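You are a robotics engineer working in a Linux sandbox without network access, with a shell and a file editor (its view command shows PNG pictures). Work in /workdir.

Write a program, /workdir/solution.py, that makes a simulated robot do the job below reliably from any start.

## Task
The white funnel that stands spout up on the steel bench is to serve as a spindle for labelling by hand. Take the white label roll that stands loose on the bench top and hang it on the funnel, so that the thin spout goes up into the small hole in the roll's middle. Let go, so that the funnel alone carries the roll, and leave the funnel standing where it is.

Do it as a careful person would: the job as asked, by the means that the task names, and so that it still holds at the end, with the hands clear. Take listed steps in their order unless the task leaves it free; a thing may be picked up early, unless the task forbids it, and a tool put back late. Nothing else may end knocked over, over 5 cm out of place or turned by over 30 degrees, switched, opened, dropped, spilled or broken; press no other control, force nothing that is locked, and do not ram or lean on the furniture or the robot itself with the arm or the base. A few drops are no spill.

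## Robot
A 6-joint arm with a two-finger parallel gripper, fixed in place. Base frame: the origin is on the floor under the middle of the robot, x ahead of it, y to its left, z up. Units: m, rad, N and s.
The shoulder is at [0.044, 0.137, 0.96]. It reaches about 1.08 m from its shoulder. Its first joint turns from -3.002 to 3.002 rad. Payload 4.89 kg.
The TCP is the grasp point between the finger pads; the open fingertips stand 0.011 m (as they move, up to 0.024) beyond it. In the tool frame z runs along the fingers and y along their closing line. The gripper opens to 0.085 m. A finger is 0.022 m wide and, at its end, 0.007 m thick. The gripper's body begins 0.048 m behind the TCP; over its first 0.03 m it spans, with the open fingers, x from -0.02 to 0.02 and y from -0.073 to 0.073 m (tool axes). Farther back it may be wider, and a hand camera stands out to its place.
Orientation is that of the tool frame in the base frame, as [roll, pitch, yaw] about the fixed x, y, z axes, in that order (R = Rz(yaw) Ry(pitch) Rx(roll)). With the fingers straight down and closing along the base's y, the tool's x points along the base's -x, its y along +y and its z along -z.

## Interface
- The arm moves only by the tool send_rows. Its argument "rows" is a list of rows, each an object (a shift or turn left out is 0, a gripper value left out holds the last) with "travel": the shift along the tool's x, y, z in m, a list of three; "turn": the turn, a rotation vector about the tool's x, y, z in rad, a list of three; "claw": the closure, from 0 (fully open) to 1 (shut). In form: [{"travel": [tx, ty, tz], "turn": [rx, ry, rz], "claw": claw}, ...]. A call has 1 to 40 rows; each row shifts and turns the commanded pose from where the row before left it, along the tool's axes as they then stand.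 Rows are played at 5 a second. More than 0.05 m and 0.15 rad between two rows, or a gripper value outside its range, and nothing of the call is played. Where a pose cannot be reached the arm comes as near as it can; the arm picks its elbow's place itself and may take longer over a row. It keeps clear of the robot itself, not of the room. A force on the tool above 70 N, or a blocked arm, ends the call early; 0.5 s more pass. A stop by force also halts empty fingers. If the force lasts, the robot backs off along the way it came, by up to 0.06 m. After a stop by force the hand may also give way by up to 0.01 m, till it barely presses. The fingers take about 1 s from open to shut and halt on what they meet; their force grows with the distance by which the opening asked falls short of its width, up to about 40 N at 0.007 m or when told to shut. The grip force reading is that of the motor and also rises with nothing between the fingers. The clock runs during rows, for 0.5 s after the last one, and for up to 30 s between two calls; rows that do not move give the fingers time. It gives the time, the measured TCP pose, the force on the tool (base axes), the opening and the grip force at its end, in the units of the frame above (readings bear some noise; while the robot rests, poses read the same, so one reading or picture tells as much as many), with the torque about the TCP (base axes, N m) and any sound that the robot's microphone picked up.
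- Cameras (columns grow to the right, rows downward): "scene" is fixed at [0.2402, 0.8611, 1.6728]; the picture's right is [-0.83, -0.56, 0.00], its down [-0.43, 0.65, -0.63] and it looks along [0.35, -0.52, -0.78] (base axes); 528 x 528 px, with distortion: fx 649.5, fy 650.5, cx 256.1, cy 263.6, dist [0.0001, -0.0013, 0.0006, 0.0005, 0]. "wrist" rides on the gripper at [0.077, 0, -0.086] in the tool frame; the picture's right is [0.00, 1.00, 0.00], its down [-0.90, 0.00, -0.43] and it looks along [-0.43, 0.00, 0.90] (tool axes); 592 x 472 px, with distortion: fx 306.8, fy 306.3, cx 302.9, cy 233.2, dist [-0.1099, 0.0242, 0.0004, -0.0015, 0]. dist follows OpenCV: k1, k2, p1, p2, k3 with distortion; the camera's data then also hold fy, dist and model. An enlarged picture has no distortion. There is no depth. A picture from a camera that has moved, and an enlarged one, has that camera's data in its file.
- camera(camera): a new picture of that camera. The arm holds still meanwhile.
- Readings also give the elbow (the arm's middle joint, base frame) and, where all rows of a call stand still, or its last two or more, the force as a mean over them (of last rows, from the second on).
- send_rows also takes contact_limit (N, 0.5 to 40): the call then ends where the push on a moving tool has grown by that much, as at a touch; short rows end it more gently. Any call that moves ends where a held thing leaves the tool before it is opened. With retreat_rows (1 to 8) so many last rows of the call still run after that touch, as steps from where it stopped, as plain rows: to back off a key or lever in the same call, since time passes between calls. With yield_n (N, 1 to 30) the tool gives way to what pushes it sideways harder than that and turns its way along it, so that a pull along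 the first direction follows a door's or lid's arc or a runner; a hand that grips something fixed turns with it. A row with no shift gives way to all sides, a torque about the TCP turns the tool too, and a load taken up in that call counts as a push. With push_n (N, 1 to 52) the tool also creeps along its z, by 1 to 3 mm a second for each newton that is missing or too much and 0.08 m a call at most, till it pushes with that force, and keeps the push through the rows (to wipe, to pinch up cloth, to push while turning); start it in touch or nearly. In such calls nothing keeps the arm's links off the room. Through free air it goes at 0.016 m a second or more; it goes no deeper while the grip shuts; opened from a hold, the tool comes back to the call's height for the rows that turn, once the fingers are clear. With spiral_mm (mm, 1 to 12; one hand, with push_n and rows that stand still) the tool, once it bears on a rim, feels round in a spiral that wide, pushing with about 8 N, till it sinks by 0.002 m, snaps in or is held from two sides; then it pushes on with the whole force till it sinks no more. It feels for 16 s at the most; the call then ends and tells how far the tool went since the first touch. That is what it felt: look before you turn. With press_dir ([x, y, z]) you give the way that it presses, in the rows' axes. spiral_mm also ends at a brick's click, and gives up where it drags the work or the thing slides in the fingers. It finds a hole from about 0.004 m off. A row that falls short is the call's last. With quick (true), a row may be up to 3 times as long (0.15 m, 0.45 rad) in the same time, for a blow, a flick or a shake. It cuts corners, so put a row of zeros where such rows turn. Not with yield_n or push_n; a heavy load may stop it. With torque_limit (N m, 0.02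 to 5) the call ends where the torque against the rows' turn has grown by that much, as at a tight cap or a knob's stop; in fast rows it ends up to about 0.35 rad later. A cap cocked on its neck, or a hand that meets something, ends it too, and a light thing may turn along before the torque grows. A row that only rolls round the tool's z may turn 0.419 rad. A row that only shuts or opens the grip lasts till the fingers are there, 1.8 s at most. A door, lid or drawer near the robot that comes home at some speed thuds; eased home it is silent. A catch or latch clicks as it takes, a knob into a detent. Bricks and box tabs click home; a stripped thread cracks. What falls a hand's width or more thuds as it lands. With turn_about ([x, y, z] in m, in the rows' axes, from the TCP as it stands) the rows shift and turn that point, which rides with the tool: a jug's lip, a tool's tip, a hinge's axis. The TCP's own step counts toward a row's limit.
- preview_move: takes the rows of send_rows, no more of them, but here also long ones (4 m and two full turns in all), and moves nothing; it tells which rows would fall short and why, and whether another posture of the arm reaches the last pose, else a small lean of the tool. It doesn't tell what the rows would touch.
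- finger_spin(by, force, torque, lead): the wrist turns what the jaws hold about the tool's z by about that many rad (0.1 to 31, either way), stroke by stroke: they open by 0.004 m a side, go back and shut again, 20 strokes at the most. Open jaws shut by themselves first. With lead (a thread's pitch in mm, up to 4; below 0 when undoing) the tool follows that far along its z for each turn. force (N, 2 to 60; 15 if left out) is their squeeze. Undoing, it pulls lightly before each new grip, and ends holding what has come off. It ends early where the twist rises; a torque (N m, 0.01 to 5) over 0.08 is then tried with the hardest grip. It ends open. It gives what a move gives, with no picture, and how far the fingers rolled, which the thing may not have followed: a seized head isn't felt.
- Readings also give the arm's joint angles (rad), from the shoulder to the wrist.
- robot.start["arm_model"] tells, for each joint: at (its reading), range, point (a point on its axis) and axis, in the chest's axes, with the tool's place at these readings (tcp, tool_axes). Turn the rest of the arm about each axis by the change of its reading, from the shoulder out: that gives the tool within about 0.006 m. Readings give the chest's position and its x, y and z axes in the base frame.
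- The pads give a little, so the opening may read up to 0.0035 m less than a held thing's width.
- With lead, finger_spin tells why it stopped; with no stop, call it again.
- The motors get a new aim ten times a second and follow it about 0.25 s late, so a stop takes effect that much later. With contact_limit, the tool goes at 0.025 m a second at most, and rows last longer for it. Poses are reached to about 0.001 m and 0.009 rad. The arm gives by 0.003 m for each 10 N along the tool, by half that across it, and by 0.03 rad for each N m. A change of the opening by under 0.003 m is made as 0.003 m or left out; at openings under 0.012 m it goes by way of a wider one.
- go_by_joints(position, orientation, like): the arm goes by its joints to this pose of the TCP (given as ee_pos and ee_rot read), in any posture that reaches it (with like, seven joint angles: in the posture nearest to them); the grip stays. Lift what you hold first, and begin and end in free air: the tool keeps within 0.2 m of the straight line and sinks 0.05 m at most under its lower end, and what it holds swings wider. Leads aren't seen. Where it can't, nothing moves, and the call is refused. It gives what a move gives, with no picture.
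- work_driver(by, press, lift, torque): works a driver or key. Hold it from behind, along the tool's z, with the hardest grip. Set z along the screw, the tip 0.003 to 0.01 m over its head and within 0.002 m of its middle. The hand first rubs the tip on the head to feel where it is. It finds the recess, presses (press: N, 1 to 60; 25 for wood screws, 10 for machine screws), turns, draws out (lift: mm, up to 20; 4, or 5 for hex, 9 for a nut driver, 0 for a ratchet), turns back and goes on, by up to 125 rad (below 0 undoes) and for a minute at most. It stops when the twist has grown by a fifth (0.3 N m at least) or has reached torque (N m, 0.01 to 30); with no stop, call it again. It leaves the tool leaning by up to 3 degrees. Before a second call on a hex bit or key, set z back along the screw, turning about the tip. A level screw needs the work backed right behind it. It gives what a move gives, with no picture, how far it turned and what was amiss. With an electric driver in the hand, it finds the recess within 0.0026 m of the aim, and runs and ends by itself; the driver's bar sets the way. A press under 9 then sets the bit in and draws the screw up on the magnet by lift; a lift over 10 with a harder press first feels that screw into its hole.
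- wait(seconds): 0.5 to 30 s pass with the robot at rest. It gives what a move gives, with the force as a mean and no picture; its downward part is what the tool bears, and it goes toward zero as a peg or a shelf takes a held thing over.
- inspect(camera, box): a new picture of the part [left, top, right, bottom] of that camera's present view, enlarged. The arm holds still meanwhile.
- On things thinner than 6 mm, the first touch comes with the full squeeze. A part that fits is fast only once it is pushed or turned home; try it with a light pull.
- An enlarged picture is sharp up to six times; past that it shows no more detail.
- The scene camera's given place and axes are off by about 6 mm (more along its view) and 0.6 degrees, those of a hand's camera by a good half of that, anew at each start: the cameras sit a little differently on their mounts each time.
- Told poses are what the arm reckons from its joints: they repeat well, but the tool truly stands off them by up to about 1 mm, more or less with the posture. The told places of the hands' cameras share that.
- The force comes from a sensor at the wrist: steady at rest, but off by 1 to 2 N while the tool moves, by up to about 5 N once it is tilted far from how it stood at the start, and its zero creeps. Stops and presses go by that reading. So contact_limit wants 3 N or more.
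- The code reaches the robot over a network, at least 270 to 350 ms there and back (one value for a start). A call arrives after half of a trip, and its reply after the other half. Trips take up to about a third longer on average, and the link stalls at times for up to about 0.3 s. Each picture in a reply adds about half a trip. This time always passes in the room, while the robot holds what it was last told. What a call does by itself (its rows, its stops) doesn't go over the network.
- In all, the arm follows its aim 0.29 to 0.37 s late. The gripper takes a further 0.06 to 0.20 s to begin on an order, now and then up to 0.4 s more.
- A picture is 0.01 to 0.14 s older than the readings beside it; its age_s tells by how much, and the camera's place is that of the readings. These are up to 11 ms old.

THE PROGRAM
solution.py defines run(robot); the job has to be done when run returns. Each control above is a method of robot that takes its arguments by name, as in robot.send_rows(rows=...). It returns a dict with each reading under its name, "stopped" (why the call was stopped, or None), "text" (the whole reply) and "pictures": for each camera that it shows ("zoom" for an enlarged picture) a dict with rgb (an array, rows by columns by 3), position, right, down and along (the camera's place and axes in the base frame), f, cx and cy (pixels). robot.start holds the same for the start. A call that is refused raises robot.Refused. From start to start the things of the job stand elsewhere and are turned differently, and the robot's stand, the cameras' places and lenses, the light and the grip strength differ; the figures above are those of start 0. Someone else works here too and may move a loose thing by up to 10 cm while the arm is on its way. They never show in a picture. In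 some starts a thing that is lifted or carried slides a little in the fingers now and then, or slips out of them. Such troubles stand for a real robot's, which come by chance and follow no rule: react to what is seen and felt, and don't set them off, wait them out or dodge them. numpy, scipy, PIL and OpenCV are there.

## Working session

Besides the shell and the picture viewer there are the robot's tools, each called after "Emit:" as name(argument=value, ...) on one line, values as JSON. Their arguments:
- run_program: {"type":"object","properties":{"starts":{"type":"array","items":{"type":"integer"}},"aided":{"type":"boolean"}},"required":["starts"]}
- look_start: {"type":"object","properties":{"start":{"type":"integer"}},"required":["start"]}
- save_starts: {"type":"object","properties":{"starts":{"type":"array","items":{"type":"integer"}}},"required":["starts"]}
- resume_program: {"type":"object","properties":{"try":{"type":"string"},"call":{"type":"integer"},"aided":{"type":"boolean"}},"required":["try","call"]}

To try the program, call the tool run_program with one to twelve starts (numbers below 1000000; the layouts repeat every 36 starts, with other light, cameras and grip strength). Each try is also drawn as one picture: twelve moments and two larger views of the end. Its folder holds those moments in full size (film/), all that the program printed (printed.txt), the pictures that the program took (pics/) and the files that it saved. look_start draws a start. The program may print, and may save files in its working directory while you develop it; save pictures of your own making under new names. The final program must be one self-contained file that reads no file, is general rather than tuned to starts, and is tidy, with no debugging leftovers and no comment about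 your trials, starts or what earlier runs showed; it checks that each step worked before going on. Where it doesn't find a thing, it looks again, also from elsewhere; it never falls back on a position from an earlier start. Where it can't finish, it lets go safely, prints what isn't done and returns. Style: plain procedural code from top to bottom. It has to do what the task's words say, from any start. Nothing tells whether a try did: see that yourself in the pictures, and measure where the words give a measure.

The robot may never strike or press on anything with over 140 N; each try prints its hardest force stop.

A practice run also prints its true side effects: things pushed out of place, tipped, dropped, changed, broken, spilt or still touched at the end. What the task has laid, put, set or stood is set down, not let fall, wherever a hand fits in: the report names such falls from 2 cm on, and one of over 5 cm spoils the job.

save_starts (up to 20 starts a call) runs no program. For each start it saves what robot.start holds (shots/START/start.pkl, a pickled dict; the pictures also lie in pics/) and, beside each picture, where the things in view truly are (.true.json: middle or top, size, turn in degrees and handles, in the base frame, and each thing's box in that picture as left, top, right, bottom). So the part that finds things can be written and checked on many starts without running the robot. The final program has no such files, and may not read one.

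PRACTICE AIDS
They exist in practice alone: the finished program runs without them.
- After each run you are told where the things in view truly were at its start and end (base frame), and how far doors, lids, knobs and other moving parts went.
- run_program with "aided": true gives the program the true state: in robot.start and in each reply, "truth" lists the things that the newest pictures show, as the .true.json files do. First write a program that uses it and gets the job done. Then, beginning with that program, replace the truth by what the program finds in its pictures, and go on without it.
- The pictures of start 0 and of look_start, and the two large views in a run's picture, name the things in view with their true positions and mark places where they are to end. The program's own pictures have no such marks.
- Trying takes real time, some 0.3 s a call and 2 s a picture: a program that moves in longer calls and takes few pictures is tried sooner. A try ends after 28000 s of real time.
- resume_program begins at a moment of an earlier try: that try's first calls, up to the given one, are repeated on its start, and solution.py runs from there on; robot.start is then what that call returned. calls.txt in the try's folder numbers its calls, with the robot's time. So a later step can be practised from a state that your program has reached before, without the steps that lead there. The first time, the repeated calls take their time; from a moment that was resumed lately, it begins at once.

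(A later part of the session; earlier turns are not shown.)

View /workdir/f.png

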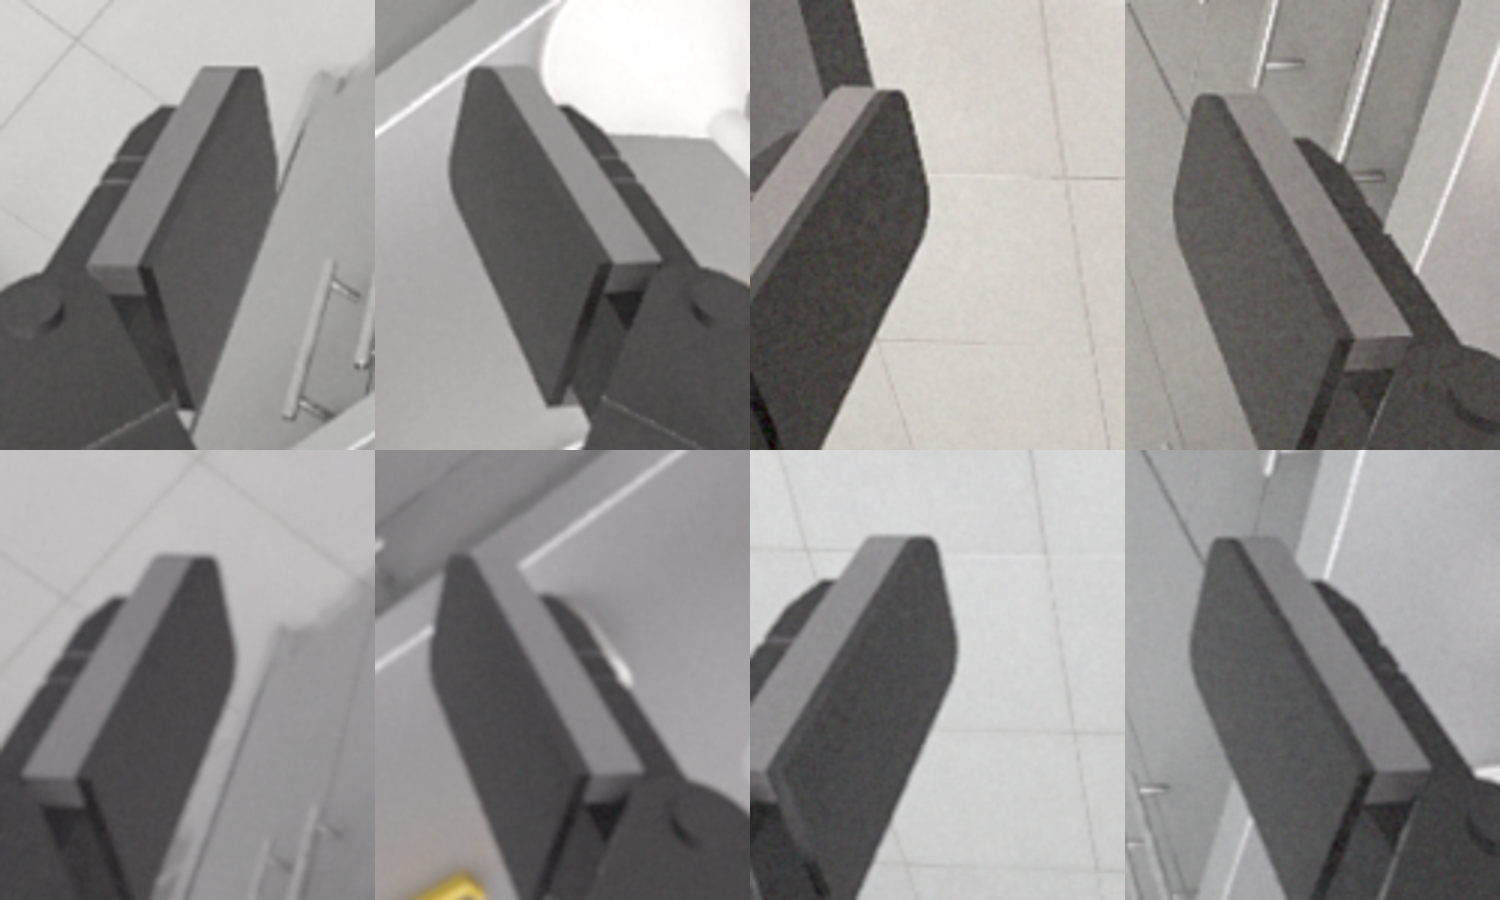

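```bash
cd /workdir; cat > solution.py <<'E'
import numpy as np, pickle
from scipy.spatial.transform import Rotation as Ro
def ori(phi,th):
    z=np.array([np.sin(th)*np.cos(phi),np.sin(th)*np.sin(phi),-np.cos(th)])
    x=np.array([np.cos(th)*np.cos(phi),np.cos(th)*np.sin(phi),np.sin(th)])
    return np.c_[x,np.cross(z,x),z]
def run(robot):
    S={'r':robot.start,'phi':np.pi,'th':0.,'truth':{}}
    log=[]
    def note(r,tag):
        S['r']=r
        for t in r.get('truth',[]) if isinstance(r.get('truth'),list) else r.get('truth',{}).get('things',[]):
            S['truth'][t['name']]=t
        print(tag,r['time'],r['ee_pos'],r['contact_force'],r['opening'],r['grasp_force'],r['stopped'],r['joint angles'],list(r.get('pictures',{})),[(t['centre'],t['tilt']) for t in S['truth'].values()])
        if r.get('pictures'): log.append((tag,dict(r),dict(S['truth'])))
        return r
    def move(p,phi=None,th=None,step=.04,tag='move',**kw):
        phi=S['phi'] if phi is None else phi; th=S['th'] if th is None else th
        p0=np.array(S['r']['ee_pos']);R0=Ro.from_euler('xyz',S['r']['ee_rot']).as_matrix()
        n=int(max(np.linalg.norm(p-p0)/step,(abs(phi-S['phi'])+abs(th-S['th']))/.13))+1
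        rows=[];a=p0
        for i in range(1,n+1):
            u=i/n;q=p0+(p-p0)*u;R=ori(S['phi']+(phi-S['phi'])*u,S['th']+(th-S['th'])*u)
            rows.append({'travel':(R0.T@(q-a)).tolist(),'turn':Ro.from_matrix(R0.T@R).as_rotvec().tolist()});a=q;R0=R
        S['phi']=phi;S['th']=th
        for k in range(0,n,40): note(robot.send_rows(rows=rows[k:k+40],**kw),tag)
    def look(tag,scene=False):
        note(robot.camera(camera='wrist'),tag)
        if scene: note(robot.camera(camera='scene'),tag+'_s')
    def roll(): return np.array(S['truth']['label roll']['centre'][:2]+[.9])
    def fun():
        f=S['truth']['funnel'];a=np.radians(f['yaw'])
        return np.array(f['centre'][:2]+[.9])-.01*np.array([np.cos(a),np.sin(a),0])
    def az(p): return np.arctan2(p[1],p[0]-.06)+np.radians(8)
    def d(p): return np.array([np.cos(az(p)),np.sin(az(p)),0])
    Z=np.array([0,0,1.])
    print(robot.start.get('truth'))
    note(robot.start,'start')
    th=np.radians(42 if np.hypot(fun()[0]-.06,fun()[1])<1.0 else 54)
    move(fun()-.16*d(fun())+.22*Z,az(fun()),th); print(S['r']['text'])
    look('fun_far',True)
    move(roll()-.12*d(roll())+.16*Z,az(roll()),th)
    look('roll_far',True)
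    move(roll()-.05*d(roll())+.10*Z,az(roll()),th)
    look('roll_near')
    move(roll()+.085*Z)
    move(roll()+.036*Z,contact_limit=8)
    look('roll_in')
    note(robot.send_rows(rows=[{'claw':1.}]),'close')
    look('closed')
    move(roll()+.18*Z,step=.025)
    look('lifted')
    note(robot.wait(seconds=.5),'wait')
    move(fun()-.09*d(fun())+.18*Z,az(fun()),step=.03)
    look('fun_near',True)
    move(fun()+.175*Z,step=.02)
    look('over')
    note(robot.inspect(camera='wrist',box=[243,270,363,390]),'over_z')
    move(fun()+.15*Z,contact_limit=4)
    look('part')
    move(fun()+.085*Z,contact_limit=4);print(S['r']['text'])
    note(robot.wait(seconds=.5),'wait')
    look('seated')
    note(robot.send_rows(rows=[{'claw':0.}]),'open')
    look('open')
    move(np.array(S['r']['ee_pos'])+.06*Z-.04*d(fun()),step=.02)
    look('after',True)
    move(np.array(S['r']['ee_pos'])-.10*d(fun()))
    look('after2')
    pickle.dump(log,open('log.pkl','wb'))
E
```

```text
(no output)
```

Emit:
run_program(starts=[0], aided=true)

```text
start 0: the program crashed; ended at 6 s after 2 calls; force stops 0; side effects: none; picture: runs/003_start0/film.png
truly, at the start (base frame, m): label roll middle [0.517, 0.67, 0.929], turned -68.0 degrees; funnel middle [0.643, 0.46, 0.962], turned 66.0 degrees
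truly, at the end (base frame, m): label roll middle [0.517, 0.67, 0.929], turned -68.0 degrees; funnel middle [0.643, 0.46, 0.962], turned 66.0 degrees
[{'name': 'label roll', 'centre': [0.517, 0.67, 0.929], 'size': [0.072, 0.07, 0.058], 'yaw': -68.0, 'tilt': 0, 'foot_top_z': [0.9, 0.958]}, {'name': 'funnel', 'centre': [0.643, 0.46, 0.962], 'size': [0.135, 0.115, 0.125], 'yaw': 66.0, 'tilt': 0, 'foot_top_z': [0.9, 1.025]}]
start 0.0 [0.4661, 0.1819, 1.1962] [0.0, 0.0, 0.0] 0.0853 0.1 None [0.115, -0.148, 0.0, 1.571, 1.421, 1.571, 0.115] ['scene', 'wrist'] [([0.517, 0.67, 0.929], 0), ([0.643, 0.46, 0.962], 0)]
move 5.6 [0.5277, 0.3359, 1.1198] [-2.2, -2.3, -0.2] 0.0853 0.1 None [0.227, -0.117, 0.0, 2.061, 2.592, 1.197, 2.695] [] [([0.517, 0.67, 0.929], 0), ([0.643, 0.46, 0.962], 0)]
time: 5.6
ee_pos: [0.5277, 0.3359, 1.1198]
ee_rot: [-3.138, -0.735, 0.8]
contact_force: [-2.2, -2.3, -0.2]
moment: [0.27, -0.3, -0.05]
opening: 0.0853
grasp_force: 0.1
joint angles: [0.227, -0.117, 0.0, 2.061, 2.592, 1.197, 2.695]
elbow: [0.01, -0.0038, 1.382]
joints allow a turn about the tool's z of: [0.349, -5.76]
chest position: [-0.0001, -0.0001, 0.96]
chest axes: [[1.0, 0.0, 0.0], [0.0, 1.0, 0.0], [0.0, 0.0, 1.0]]
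Traceback (most recent call last):
  File "solution.py", line 41, in run
    look('fun_far',True)
    ~~~~^^^^^^^^^^^^^^^^
  File "solution.py", line 28, in look
    note(robot.camera(camera='wrist'),tag)
    ~~~~^^^^^^^^^^^^^^^^^^^^^^^^^^^^^^^^^^
  File "solution.py", line 14, in note
    print(tag,r['time'],r['ee_pos'],r['contact_force'],r['opening'],r['grasp_force'],r['stopped'],r['joint angles'],list(r.get('pictures',{})),[(t['centre'],t['tilt']) for t in S['truth'].values()])
              ~^^^^^^^^
KeyError: 'time'
```

```bash
cd /workdir; python - <<'E'
s=open('solution.py').read()
s=s.replace("        S['r']=r\n","        if 'ee_pos' not in r: print('keys',list(r)) if len(log)<2 else 0\n        r={**{k:v for k,v in S['r'].items() if k!='pictures'},**r}\n        S['r']=r\n")
open('solution.py','w').write(s)
E
```

```text
(no output)
```

Emit:
run_program(starts=[0], aided=true)

```text
start 0: the program crashed; ended at 9 s after 4 calls; force stops 0; side effects: none; picture: runs/004_start0/film.png
truly, at the start (base frame, m): label roll middle [0.517, 0.67, 0.929], turned -68.0 degrees; funnel middle [0.643, 0.46, 0.962], turned 66.0 degrees
truly, at the end (base frame, m): label roll middle [0.517, 0.67, 0.929], turned -68.0 degrees; funnel middle [0.643, 0.46, 0.962], turned 66.0 degrees; tub lid middle [0.725, 0.753, 0.904], turned -45.0 degrees; tub lid middle [0.626, 0.852, 0.904], turned -45.0 degrees; thermometer key middle [0.851, 0.605, 0.919], slid to -0.0 (shut 0.0, open 0.002); minestrone tub middle [0.516, 0.962, 0.966], turned -35.0 degrees; probe thermometer middle [0.915, 0.542, 0.909], turned -45.0 degrees
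truly, parts that move: thermometer key slides from 0 (shut) to 2 (open) mm: -0 at the start, -0 to -0 on the way, -0 at the end
': 'label roll', 'centre': [0.517, 0.67, 0.929], 'size': [0.072, 0.07, 0.058], 'yaw': -68.0, 'tilt': 0, 'foot_top_z': [0.9, 0.958]}, {'name': 'funnel', 'centre': [0.643, 0.46, 0.962], 'size': [0.135, 0.115, 0.125], 'yaw': 66.0, 'tilt': 0, 'foot_top_z': [0.9, 1.025]}]
start 0.0 [0.4661, 0.1819, 1.1962] [0.0, 0.0, 0.0] 0.0853 0.1 None [0.115, -0.148, 0.0, 1.571, 1.421, 1.571, 0.115] ['scene', 'wrist'] [([0.517, 0.67, 0.929], 0), ([0.643, 0.46, 0.962], 0)]
move 5.6 [0.5273, 0.3357, 1.1203] [-2.9, -1.9, -0.2] 0.0853 0.1 None [0.225, -0.119, 0.0, 2.061, 2.592, 1.192, 2.691] [] [([0.517, 0.67, 0.929], 0), ([0.643, 0.46, 0.962], 0)]
time: 5.6
ee_pos: [0.5273, 0.3357, 1.1203]
ee_rot: [-3.138, -0.737, 0.801]
contact_force: [-2.9, -1.9, -0.2]
moment: [0.25, -0.38, -0.12]
opening: 0.0853
grasp_force: 0.1
joint angles: [0.225, -0.119, 0.0, 2.061, 2.592, 1.192, 2.691]
elbow: [0.009, -0.0038, 1.382]
joints allow a turn about the tool's z of: [0.349, -5.76]
chest position: [-0.0001, -0.0001, 0.96]
chest axes: [[1.0, 0.0, 0.0], [0.0, 1.0, 0.0], [0.0, 0.0, 1.0]]
keys ['stopped', 'text', 'taken', 'truth', 'pictures']
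fun_far 5.6 [0.5273, 0.3357, 1.1203] [-2.9, -1.9, -0.2] 0.0853 0.1 None [0.225, -0.119, 0.0, 2.061, 2.592, 1.192, 2.691] ['wrist'] [([0.517, 0.67, 0.929], 0), ([0.643, 0.46, 0.962], 0)]
fun_far_s 5.6 [0.5273, 0.3357, 1.1203] [-2.9, -1.9, -0.2] 0.0853 0.1 None [0.225, -0.119, 0.0, 2.061, 2.592, 1.192, 2.691] ['scene'] [([0.517, 0.67, 0.929], 0), ([0.643, 0.46, 0.962], 0)]
Traceback (most recent call last):
  File "solution.py", line 44, in run
    move(roll()-.12*d(roll())+.16*Z,az(roll()),th)
    ~~~~^^^^^^^^^^^^^^^^^^^^^^^^^^^^^^^^^^^^^^^^^^
  File "solution.py", line 28, in move
    for k in range(0,n,40): note(robot.send_rows(rows=rows[k:k+40],**kw),tag)
                            ~~~~^^^^^^^^^^^^^^^^^^^^^^^^^^^^^^^^^^^^^^^^^^^^^
  File "solution.py", line 16, in note
    print(tag,r['time'],r['ee_pos'],r['contact_force'],r['opening'],r['grasp_force'],r['stopped'],r['joint angles'],list(r.get('pictures',{})),[(t['centre'],t['tilt']) for t in S['truth'].values()])
                                                                                                                                                             ~^^^^^^^^
KeyError: 'tilt'
```

```bash
cd /workdir; python - <<'E'
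s=open('solution.py').read()
s=s.replace("            S['truth'][t['name']]=t\n","            if t['name'] in ('label roll','funnel'): S['truth'][t['name']]=t\n")
s=s.replace("[(t['centre'],t['tilt']) for","[(t['centre'],t.get('tilt')) for")
open('solution.py','w').write(s)
E
cat solution.py | head -20
```

```text
import numpy as np, pickle
from scipy.spatial.transform import Rotation as Ro
def ori(phi,th):
    z=np.array([np.sin(th)*np.cos(phi),np.sin(th)*np.sin(phi),-np.cos(th)])
    x=np.array([np.cos(th)*np.cos(phi),np.cos(th)*np.sin(phi),np.sin(th)])
    return np.c_[x,np.cross(z,x),z]
def run(robot):
    S={'r':robot.start,'phi':np.pi,'th':0.,'truth':{}}
    log=[]
    def note(r,tag):
        if 'ee_pos' not in r: print('keys',list(r)) if len(log)<2 else 0
        r={**{k:v for k,v in S['r'].items() if k!='pictures'},**r}
        S['r']=r
        for t in r.get('truth',[]) if isinstance(r.get('truth'),list) else r.get('truth',{}).get('things',[]):
            if t['name'] in ('label roll','funnel'): S['truth'][t['name']]=t
        print(tag,r['time'],r['ee_pos'],r['contact_force'],r['opening'],r['grasp_force'],r['stopped'],r['joint angles'],list(r.get('pictures',{})),[(t['centre'],t.get('tilt')) for t in S['truth'].values()])
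        if r.get('pictures'): log.append((tag,dict(r),dict(S['truth'])))
        return r
    def move(p,phi=None,th=None,step=.04,tag='move',**kw):
        phi=S['phi'] if phi is None else phi; th=S['th'] if th is None else th
```

Emit:
run_program(starts=[0], aided=true)

```text
start 0: the program ran to its end; ended at 44 s after 34 calls; force stops 0; side effects: none; picture: runs/005_start0/film.png
truly, at the start (base frame, m): label roll middle [0.517, 0.67, 0.929], turned -68.0 degrees; funnel middle [0.643, 0.46, 0.962], turned 66.0 degrees
truly, at the end (base frame, m): label roll middle [0.518, 0.669, 0.929], turned -65.0 degrees; funnel middle [0.626, 0.442, 0.962], turned 66.0 degrees; thermometer key middle [0.851, 0.605, 0.919], slid to -0.0 (shut 0.0, open 0.002); probe thermometer middle [0.915, 0.542, 0.909], turned -45.0 degrees
truly, parts that move: thermometer key slides from 0 (shut) to 2 (open) mm: -0 at the start, -0 to -0 on the way, -0 at the end; print key slides from 0 (shut) to 2 (open) mm: -0 at the start, -0 to -0 on the way, -0 at the end; printer switch turns from -24 (shut) to 24 (open) degrees: -24 at the start, -24 to -24 on the way, -24 at the end; feed key slides from 0 (shut) to 2 (open) mm: -0 at the start, -0 to -0 on the way, -0 at the end; shop scale tare button slides from 0 (shut) to 2 (open) mm: -0 at the start, -0 to -0 on the way, -0 at the end; top bench drawer unit drawer slides from 0 (shut) to 635 (open) mm: 0 at the start, 0 to 0 on the way, 0 at the end
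9 [0.6384, 0.451, 1.0207] [-2.1, -1.3, -0.4] 0.0 28.4 stopped in row 2: the force on the tool changed by as much as was asked; the commanded pose now lies on the row's line, as far along as the tool got [0.386, 0.374, 0.0, 1.789, 2.85, 1.295, 2.82] [] [([0.518, 0.669, 0.929], 0), ([0.626, 0.442, 0.962], 0)]
time: 34.9
ee_pos: [0.6384, 0.451, 1.0207]
ee_rot: [3.14, -0.733, 0.808]
contact_force: [-2.1, -1.3, -0.4]
moment: [0.2, -0.31, -0.11]
opening: 0.0
grasp_force: 28.4
joint angles: [0.386, 0.374, 0.0, 1.789, 2.85, 1.295, 2.82]
elbow: [0.2012, 0.0651, 1.356]
joints allow a turn about the tool's z of: [0.175, -5.76]
chest position: [-0.0001, -0.0001, 0.96]
chest axes: [[1.0, 0.0, 0.0], [0.0, 1.0, 0.0], [0.0, 0.0, 1.0]]
stopped in row 2: the force on the tool changed by as much as was asked; the commanded pose now lies on the row's line, as far along as the tool got
wait 36.2 [0.6384, 0.451, 1.0211] [-2.5, -1.5, 0.0] 0.0 28.7 None [0.386, 0.374, 0.0, 1.789, 2.852, 1.295, 2.82] [] [([0.518, 0.669, 0.929], 0), ([0.626, 0.442, 0.963], 0)]
seated 36.2 [0.6384, 0.451, 1.0211] [-2.5, -1.5, 0.0] 0.0 28.7 None [0.386, 0.374, 0.0, 1.789, 2.852, 1.295, 2.82] ['wrist'] [([0.518, 0.669, 0.929], 0), ([0.626, 0.442, 0.963], 0)]
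open 39.2 [0.6384, 0.451, 1.021] [-2.7, -1.4, -0.4] 0.0853 0.0 None [0.386, 0.374, 0.0, 1.789, 2.85, 1.295, 2.82] [] [([0.518, 0.669, 0.929], 0), ([0.626, 0.442, 0.962], 0)]
open 39.2 [0.6384, 0.451, 1.021] [-2.7, -1.4, -0.4] 0.0853 0.0 None [0.386, 0.374, 0.0, 1.789, 2.85, 1.295, 2.82] ['wrist'] [([0.518, 0.669, 0.929], 0), ([0.626, 0.442, 0.962], 0)]
move 41.4 [0.6106, 0.4218, 1.081] [-2.8, -2.0, -0.4] 0.0853 0.1 None [0.356, 0.213, 0.0, 1.829, 2.726, 1.281, 2.805] [] [([0.518, 0.669, 0.929], 0), ([0.626, 0.442, 0.962], 0)]
after 41.4 [0.6106, 0.4218, 1.081] [-2.8, -2.0, -0.4] 0.0853 0.1 None [0.356, 0.213, 0.0, 1.829, 2.726, 1.281, 2.805] ['wrist'] [([0.518, 0.669, 0.929], 0), ([0.626, 0.442, 0.962], 0)]
after_s 41.4 [0.6106, 0.4218, 1.081] [-2.8, -2.0, -0.4] 0.0853 0.1 None [0.356, 0.213, 0.0, 1.829, 2.726, 1.281, 2.805] ['scene'] [([0.518, 0.669, 0.929], 0), ([0.626, 0.442, 0.962], 0)]
move 43.9 [0.5409, 0.3505, 1.081] [-2.5, -1.7, -0.8] 0.0853 0.0 None [0.25, -0.023, 0.0, 2.087, 2.719, 1.203, 2.714] [] [([0.518, 0.669, 0.929], 0), ([0.626, 0.442, 0.962], 0)]
after2 43.9 [0.5409, 0.3505, 1.081] [-2.5, -1.7, -0.8] 0.0853 0.0 None [0.25, -0.023, 0.0, 2.087, 2.719, 1.203, 2.714] ['wrist'] [([0.518, 0.669, 0.929], 0), ([0.626, 0.442, 0.962], 0)]
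```

```bash
cd /workdir; ls runs/005_start0; cut -c1-330 runs/005_start0/printed.txt | grep -v '^[a-z_ ]*:' | head -40 | sed 's/the commanded pose.*got//'
```

```text
calls.txt
film
film.png
log.pkl
pics
printed.txt
solution.py
[{'name': 'label roll', 'centre': [0.517, 0.67, 0.929], 'size': [0.072, 0.07, 0.058], 'yaw': -68.0, 'tilt': 0, 'foot_top_z': [0.9, 0.958]}, {'name': 'funnel', 'centre': [0.643, 0.46, 0.962], 'size': [0.135, 0.115, 0.125], 'yaw': 66.0, 'tilt': 0, 'foot_top_z': [0.9, 1.025]}]
start 0.0 [0.4661, 0.1819, 1.1962] [0.0, 0.0, 0.0] 0.0853 0.1 None [0.115, -0.148, 0.0, 1.571, 1.421, 1.571, 0.115] ['scene', 'wrist'] [([0.517, 0.67, 0.929], 0), ([0.643, 0.46, 0.962], 0)]
move 5.6 [0.5275, 0.3358, 1.1197] [-2.7, -2.0, -0.4] 0.0853 0.1 None [0.227, -0.117, 0.0, 2.059, 2.588, 1.199, 2.695] [] [([0.517, 0.67, 0.929], 0), ([0.643, 0.46, 0.962], 0)]
joints allow a turn about the tool's z of: [0.349, -5.76]
keys ['stopped', 'text', 'taken', 'truth', 'pictures']
fun_far 5.6 [0.5275, 0.3358, 1.1197] [-2.7, -2.0, -0.4] 0.0853 0.1 None [0.227, -0.117, 0.0, 2.059, 2.588, 1.199, 2.695] ['wrist'] [([0.517, 0.67, 0.929], 0), ([0.643, 0.46, 0.962], 0)]
fun_far_s 5.6 [0.5275, 0.3358, 1.1197] [-2.7, -2.0, -0.4] 0.0853 0.1 None [0.227, -0.117, 0.0, 2.059, 2.588, 1.199, 2.695] ['scene'] [([0.517, 0.67, 0.929], 0), ([0.643, 0.46, 0.962], 0)]
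move 9.0 [0.4638, 0.5626, 1.0602] [-2.5, -1.9, -0.2] 0.0853 0.2 None [0.648, 0.234, 0.0, 1.861, 2.775, 1.271, 2.782] [] [([0.517, 0.67, 0.929], 0), ([0.643, 0.46, 0.962], 0)]
roll_far 9.0 [0.4638, 0.5626, 1.0602] [-2.5, -1.9, -0.2] 0.0853 0.2 None [0.648, 0.234, 0.0, 1.861, 2.775, 1.271, 2.782] ['wrist'] [([0.517, 0.67, 0.929], 0), ([0.643, 0.46, 0.962], 0)]
roll_far_s 9.0 [0.4638, 0.5626, 1.0602] [-2.5, -1.9, -0.2] 0.0853 0.2 None [0.648, 0.234, 0.0, 1.861, 2.775, 1.271, 2.782] ['scene'] [([0.517, 0.67, 0.929], 0), ([0.643, 0.46, 0.962], 0)]
move 11.5 [0.4941, 0.6255, 0.9991] [-2.4, -2.7, -0.2] 0.0853 0.1 None [0.698, 0.461, 0.0, 1.721, 2.868, 1.297, 2.827] [] [([0.517, 0.67, 0.929], 0), ([0.643, 0.46, 0.962], 0)]
roll_near 11.5 [0.4941, 0.6255, 0.9991] [-2.4, -2.7, -0.2] 0.0853 0.1 None [0.698, 0.461, 0.0, 1.721, 2.868, 1.297, 2.827] ['wrist'] [([0.517, 0.67, 0.929], 0), ([0.643, 0.46, 0.962], 0)]
move 13.3 [0.5173, 0.6699, 0.9864] [-1.8, -1.8, 0.3] 0.0853 0.0 None [0.73, 0.578, 0.0, 1.574, 2.852, 1.316, 2.852] [] [([0.517, 0.67, 0.929], 0), ([0.643, 0.46, 0.962], 0)]
move 16.2 [0.5169, 0.6701, 0.9355] [-2.0, -1.8, -0.2] 0.0853 0.0 None [0.73, 0.648, 0.0, 1.606, 2.946, 1.316, 2.854] [] [([0.517, 0.67, 0.929], 0), ([0.643, 0.46, 0.962], 0)]
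roll_in 16.2 [0.5169, 0.6701, 0.9355] [-2.0, -1.8, -0.2] 0.0853 0.0 None [0.73, 0.648, 0.0, 1.606, 2.946, 1.316, 2.854] ['wrist'] [([0.517, 0.67, 0.929], 0), ([0.643, 0.46, 0.962], 0)]
close 19.0 [0.5169, 0.67, 0.9358] [-1.7, -2.0, -0.2] 0.0708 39.2 None [0.73, 0.648, 0.0, 1.606, 2.946, 1.316, 2.852] [] [([0.517, 0.67, 0.929], 0), ([0.643, 0.46, 0.962], 0)]
closed 19.0 [0.5169, 0.67, 0.9358] [-1.7, -2.0, -0.2] 0.0708 39.2 None [0.73, 0.648, 0.0, 1.606, 2.946, 1.316, 2.852] ['wrist'] [([0.517, 0.67, 0.929], 0), ([0.643, 0.46, 0.962], 0)]
move 21.4 [0.5168, 0.6696, 1.0472] [-2.0, -1.6, -0.4] 0.026 1.5 stopped in row 5: the held thing left the tool; the commanded pose is now the measured one [0.731, 0.506, 0.0, 1.511, 2.717, 1.325, 2.848] [] [([0.518, 0.669, 0.929], 0), ([0.643, 0.46, 0.962], 0)]
lifted 21.4 [0.5168, 0.6696, 1.0472] [-2.0, -1.6, -0.4] 0.026 1.5 None [0.731, 0.506, 0.0, 1.511, 2.717, 1.325, 2.848] ['wrist'] [([0.518, 0.669, 0.929], 0), ([0.643, 0.46, 0.962], 0)]
wait 23.2 [0.5169, 0.6697, 1.0472] [-2.1, -1.4, -0.4] 0.0 28.4 None [0.731, 0.506, 0.0, 1.511, 2.717, 1.325, 2.848] [] [([0.518, 0.669, 0.929], 0), ([0.643, 0.46, 0.962], 0)]
move 26.2 [0.5763, 0.3858, 1.08] [-2.4, -1.5, -0.2] 0.0 28.4 None [0.305, 0.101, 0.0, 1.963, 2.737, 1.241, 2.756] [] [([0.518, 0.669, 0.929], 0), ([0.643, 0.46, 0.962], 0)]
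fun_near 26.2 [0.5763, 0.3858, 1.08] [-2.4, -1.5, -0.2] 0.0 28.4 None [0.305, 0.101, 0.0, 1.963, 2.737, 1.241, 2.756] ['wrist'] [([0.518, 0.669, 0.929], 0), ([0.643, 0.46, 0.962], 0)]
fun_near_s 26.2 [0.5763, 0.3858, 1.08] [-2.4, -1.5, -0.2] 0.0 28.4 None [0.305, 0.101, 0.0, 1.963, 2.737, 1.241, 2.756] ['scene'] [([0.518, 0.669, 0.929], 0), ([0.643, 0.46, 0.962], 0)]
move 29.1 [0.6398, 0.4513, 1.0744] [-2.4, -2.1, -0.8] 0.0 27.9 None [0.387, 0.311, 0.0, 1.717, 2.717, 1.302, 2.829] [] [([0.518, 0.669, 0.929], 0), ([0.643, 0.46, 0.962], 0)]
over 29.1 [0.6398, 0.4513, 1.0744] [-2.4, -2.1, -0.8] 0.0 27.9 None [0.387, 0.311, 0.0, 1.717, 2.717, 1.302, 2.829] ['wrist'] [([0.518, 0.669, 0.929], 0), ([0.643, 0.46, 0.962], 0)]
over_z 29.1 [0.6398, 0.4513, 1.0744] [-2.4, -2.1, -0.8] 0.0 27.9 None [0.387, 0.311, 0.0, 1.717, 2.717, 1.302, 2.829] ['zoom'] [([0.518, 0.669, 0.929], 0), ([0.643, 0.46, 0.962], 0)]
move 31.9 [0.6383, 0.4508, 1.0505] [-2.1, -1.9, -0.4] 0.0 28.1 None [0.387, 0.335, 0.0, 1.756, 2.782, 1.302, 2.829] [] [([0.518, 0.669, 0.929], 0), ([0.643, 0.46, 0.962], 0)]
part 31.9 [0.6383, 0.4508, 1.0505] [-2.1, -1.9, -0.4] 0.0 28.1 None [0.387, 0.335, 0.0, 1.756, 2.782, 1.302, 2.829] ['wrist'] [([0.518, 0.669, 0.929], 0), ([0.643, 0.46, 0.962], 0)]
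move 34.9 [0.6384, 0.451, 1.0207] [-2.1, -1.3, -0.4] 0.0 28.4 stopped in row 2: the force on the tool changed by as much as was asked;  [0.386, 0.374, 0.0, 1.789, 2.85, 1.295, 2.82] [] [([0.518, 0.669, 0.929], 0), ([0.626, 0.442, 0.962], 0)]
joints allow a turn about the tool's z of: [0.175, -5.76]
stopped in row 2: the force on the tool changed by as much as was asked; 
wait 36.2 [0.6384, 0.451, 1.0211] [-2.5, -1.5, 0.0] 0.0 28.7 None [0.386, 0.374, 0.0, 1.789, 2.852, 1.295, 2.82] [] [([0.518, 0.669, 0.929], 0), ([0.626, 0.442, 0.963], 0)]
seated 36.2 [0.6384, 0.451, 1.0211] [-2.5, -1.5, 0.0] 0.0 28.7 None [0.386, 0.374, 0.0, 1.789, 2.852, 1.295, 2.82] ['wrist'] [([0.518, 0.669, 0.929], 0), ([0.626, 0.442, 0.963], 0)]
open 39.2 [0.6384, 0.451, 1.021] [-2.7, -1.4, -0.4] 0.0853 0.0 None [0.386, 0.374, 0.0, 1.789, 2.85, 1.295, 2.82] [] [([0.518, 0.669, 0.929], 0), ([0.626, 0.442, 0.962], 0)]
open 39.2 [0.6384, 0.451, 1.021] [-2.7, -1.4, -0.4] 0.0853 0.0 None [0.386, 0.374, 0.0, 1.789, 2.85, 1.295, 2.82] ['wrist'] [([0.518, 0.669, 0.929], 0), ([0.626, 0.442, 0.962], 0)]
move 41.4 [0.6106, 0.4218, 1.081] [-2.8, -2.0, -0.4] 0.0853 0.1 None [0.356, 0.213, 0.0, 1.829, 2.726, 1.281, 2.805] [] [([0.518, 0.669, 0.929], 0), ([0.626, 0.442, 0.962], 0)]
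after 41.4 [0.6106, 0.4218, 1.081] [-2.8, -2.0, -0.4] 0.0853 0.1 None [0.356, 0.213, 0.0, 1.829, 2.726, 1.281, 2.805] ['wrist'] [([0.518, 0.669, 0.929], 0), ([0.626, 0.442, 0.962], 0)]
after_s 41.4 [0.6106, 0.4218, 1.081] [-2.8, -2.0, -0.4] 0.0853 0.1 None [0.356, 0.213, 0.0, 1.829, 2.726, 1.281, 2.805] ['scene'] [([0.518, 0.669, 0.929], 0), ([0.626, 0.442, 0.962], 0)]
move 43.9 [0.5409, 0.3505, 1.081] [-2.5, -1.7, -0.8] 0.0853 0.0 None [0.25, -0.023, 0.0, 2.087, 2.719, 1.203, 2.714] [] [([0.518, 0.669, 0.929], 0), ([0.626, 0.442, 0.962], 0)]
after2 43.9 [0.5409, 0.3505, 1.081] [-2.5, -1.7, -0.8] 0.0853 0.0 None [0.25, -0.023, 0.0, 2.087, 2.719, 1.203, 2.714] ['wrist'] [([0.518, 0.669, 0.929], 0), ([0.626, 0.442, 0.962], 0)]
```

View /workdir/runs/005_start0/film.png

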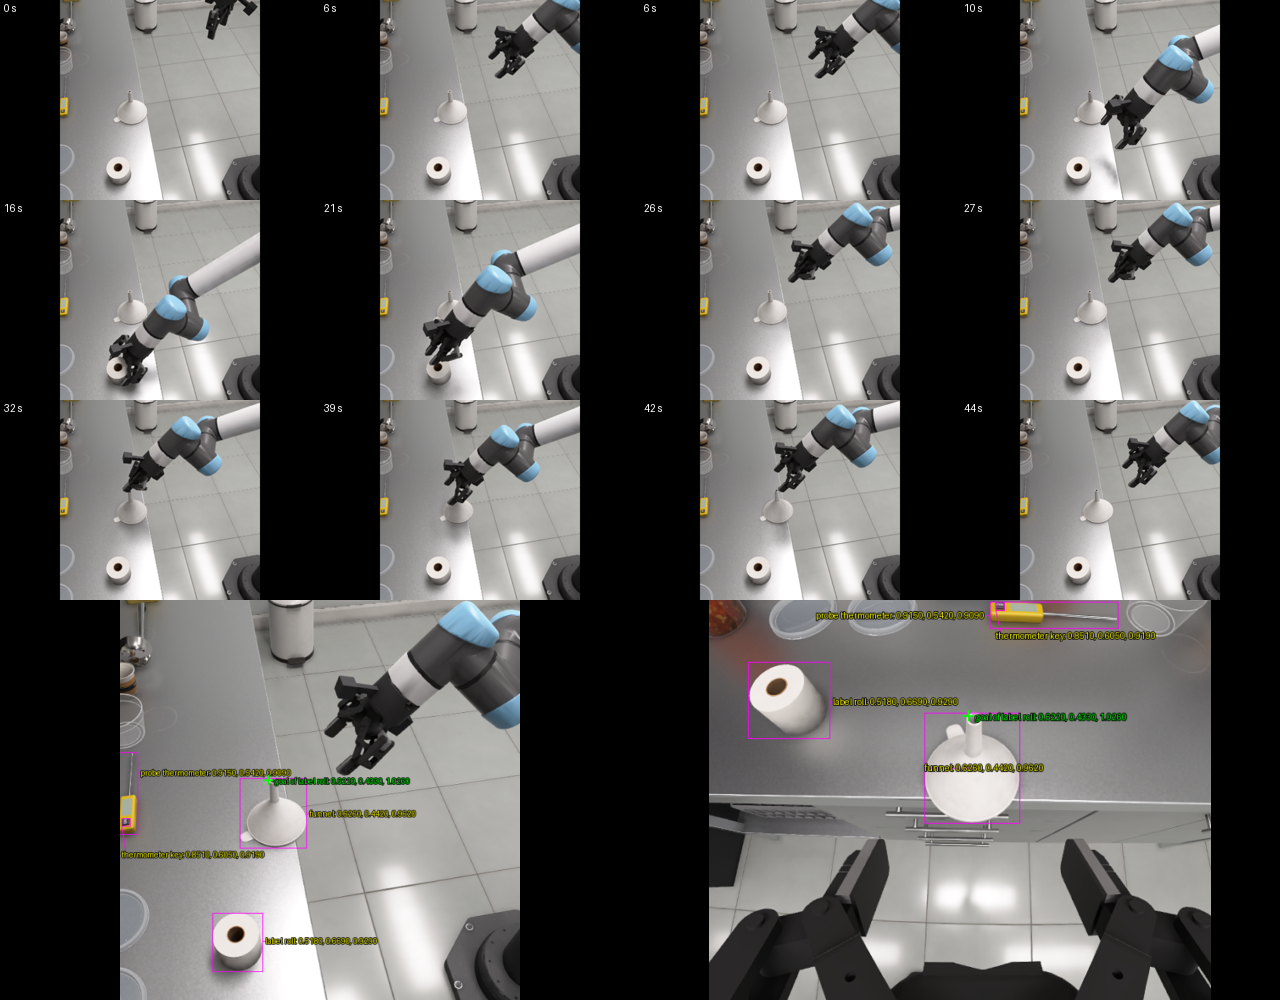

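```bash
cd /workdir; cat > mont.py <<'E'
import pickle,sys
from PIL import Image,ImageDraw
log=pickle.load(open(sys.argv[1]+'/log.pkl','rb'));tags=sys.argv[2:]
ims=[(t,Image.fromarray(list(r['pictures'].values())[-1]['rgb'])) for t,r,_ in log if not tags or t in tags]
W=3;im=Image.new('RGB',(W*592,((len(ims)+W-1)//W)*472))
for i,(t,a) in enumerate(ims):
    a.thumbnail((592,472));ImageDraw.Draw(a).text((5,5),t,fill=(255,0,0));im.paste(a,((i%W)*592,(i//W)*472))
im.save('m.png')
E
python mont.py runs/005_start0 fun_far roll_far roll_near roll_in closed lifted; python -c "
import pickle
l=pickle.load(open('runs/005_start0/log.pkl','rb'))
for t,r,_ in l:
  if t in('over_z','over'): print(r['taken'],{k:{a:(b if a!='rgb' else b.shape) for a,b in v.items()} for k,v in r['pictures'].items()})
"
```

```text
 {'wrist': {'position': array([0.6395, 0.4511, 1.1894]), 'right': array([ 0.7155, -0.6987,  0.0015]), 'down': array([-0.6698, -0.6866, -0.283 ]), 'along': array([ 0.1987,  0.2015, -0.9591]), 'f': 306.8, 'cx': 302.9, 'cy': 233.2, 'fy': 306.3, 'dist': array([-0.1099,  0.0242,  0.0004, -0.0015,  0.    ]), 'model': 'radial', 'age_s': 0.036, 'rgb': (472, 592, 3)}}
 {'zoom': {'position': array([0.6394, 0.451 , 1.1896]), 'right': array([ 0.7155, -0.6986,  0.0015]), 'down': array([-0.6697, -0.6865, -0.2835]), 'along': array([ 0.1991,  0.2018, -0.959 ]), 'f': 1164.8, 'cx': 294.9, 'cy': -140.4, 'age_s': 0.05, 'rgb': (476, 592, 3)}}
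```

View /workdir/m.png

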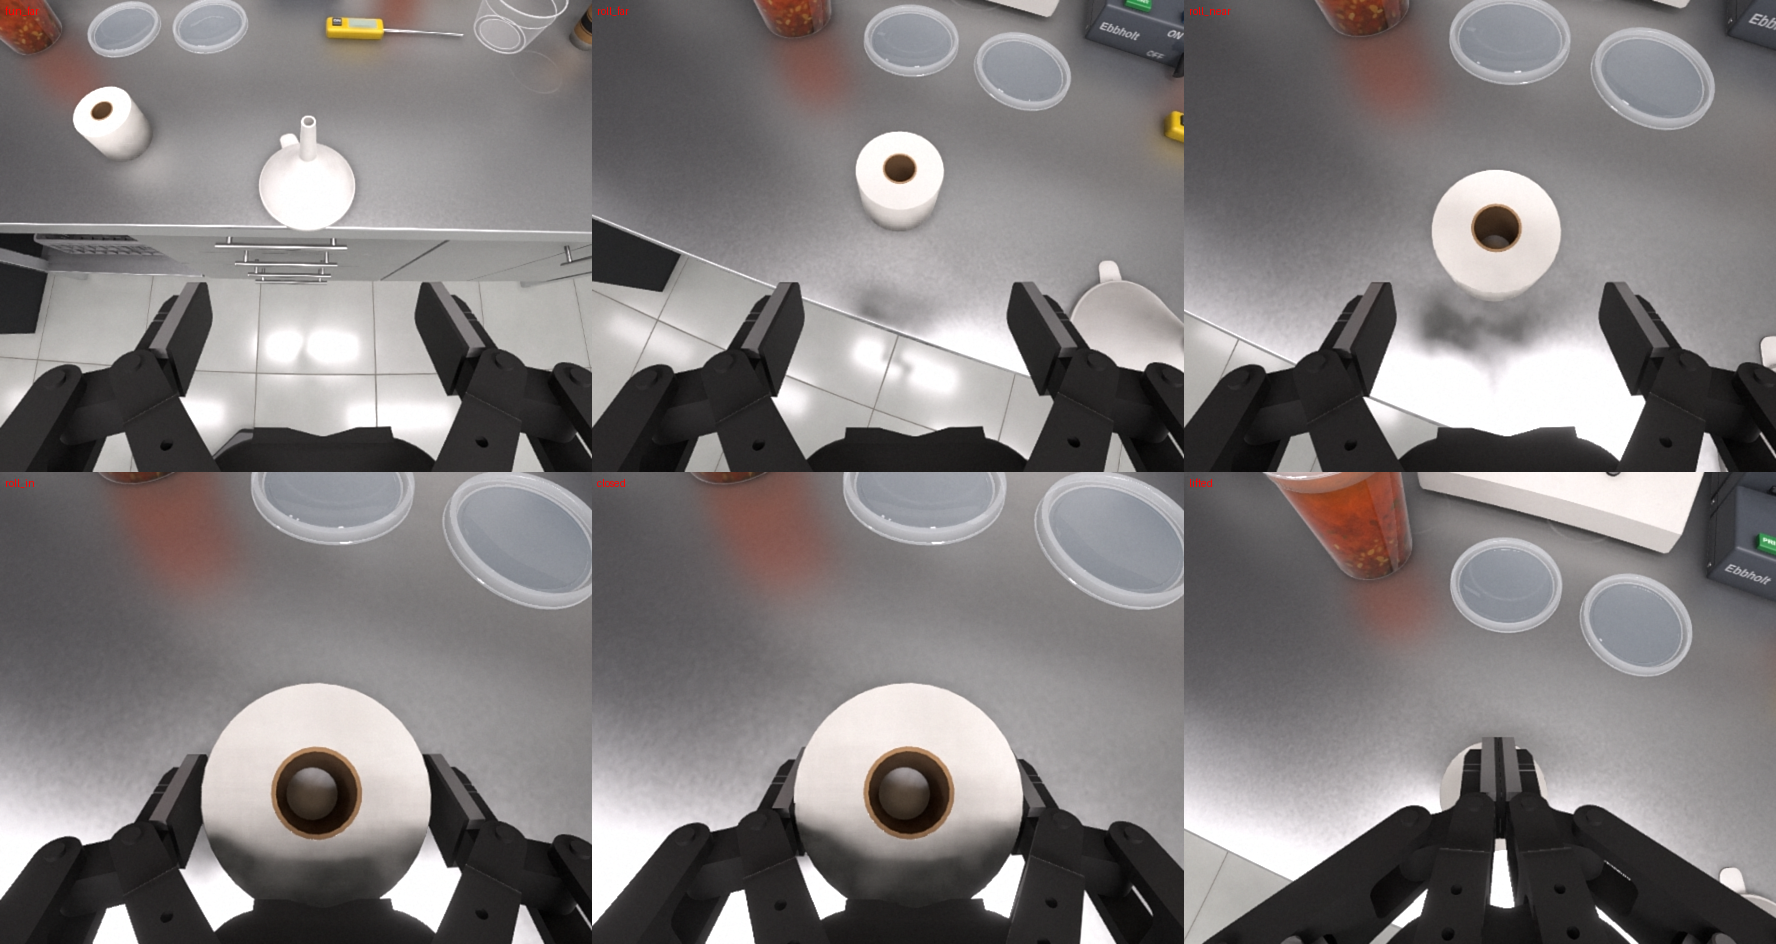

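```bash
cd /workdir; python - <<'E'
s=open('solution.py').read()
a=s.index("    print(robot.start.get('truth'))")
s=s[:a]+'''    note(robot.start,'start')
    th=np.radians(42 if np.hypot(fun()[0]-.06,fun()[1])<1.0 else 54)
    move(fun()-.16*d(fun())+.22*Z,az(fun()),th)
    look('fun_far',True)
    def held(): return S['r']['opening']>.06 and 'left' not in str(S['r']['stopped'])
    for attempt in range(3):
        move(roll()-.12*d(roll())+.16*Z,az(roll()),th)
        look('roll_far',attempt>0)
        if S['truth']['label roll']['tilt']>10: break
        move(roll()-.05*d(roll())+.10*Z,az(roll()),th)
        look('roll_near')
        move(roll()+.085*Z)
        move(roll()+.036*Z,contact_limit=8)
        look('roll_in')
        note(robot.send_rows(rows=[{'claw':1.}]),'close')
        move(roll()+.18*Z,step=.02)
        if held():
            look('lifted')
            move(fun()-.09*d(fun())+.18*Z,az(fun()),step=.03)
        if not held():
            print('LOST');note(robot.send_rows(rows=[{'claw':0.}]),'open');look('lost',True);continue
        look('fun_near',True)
        move(fun()+.175*Z,step=.02)
        if not held():
            print('LOST');look('lost',True);break
        look('over')
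        note(robot.inspect(camera='wrist',box=[243,270,363,390]),'over_z')
        move(fun()+.15*Z,contact_limit=4)
        look('part')
        move(fun()+.085*Z,contact_limit=4)
        note(robot.wait(seconds=.5),'wait')
        look('seated')
        note(robot.send_rows(rows=[{'claw':0.}]),'open')
        look('open')
        move(np.array(S['r']['ee_pos'])+.06*Z-.04*d(fun()),step=.02)
        look('after',True)
        move(np.array(S['r']['ee_pos'])-.10*d(fun()))
        look('after2')
        break
    pickle.dump(log,open('log.pkl','wb'))
'''
s=s.replace("        if 'ee_pos' not in r: print('keys',list(r)) if len(log)<2 else 0\n","")
s=s.replace("        print(tag,r['time'],","        L.append(' '.join(map(str,(tag,r['time'],")
s=s.replace("r['stopped'],r['joint angles'],list(r.get('pictures',{})),[(t['centre'],t.get('tilt')) for t in S['truth'].values()])","str(r['stopped'])[:45],r.get('sound'),[(t['centre'],t.get('tilt')) for t in S['truth'].values()]))))")
s=s.replace("    log=[]\n","    log=[];L=[]\n")
s+="    open('lines.txt','w').write('\\n'.join(L)+'\\n')\n"
open('solution.py','w').write(s)
E
```

```text
(no output)
```

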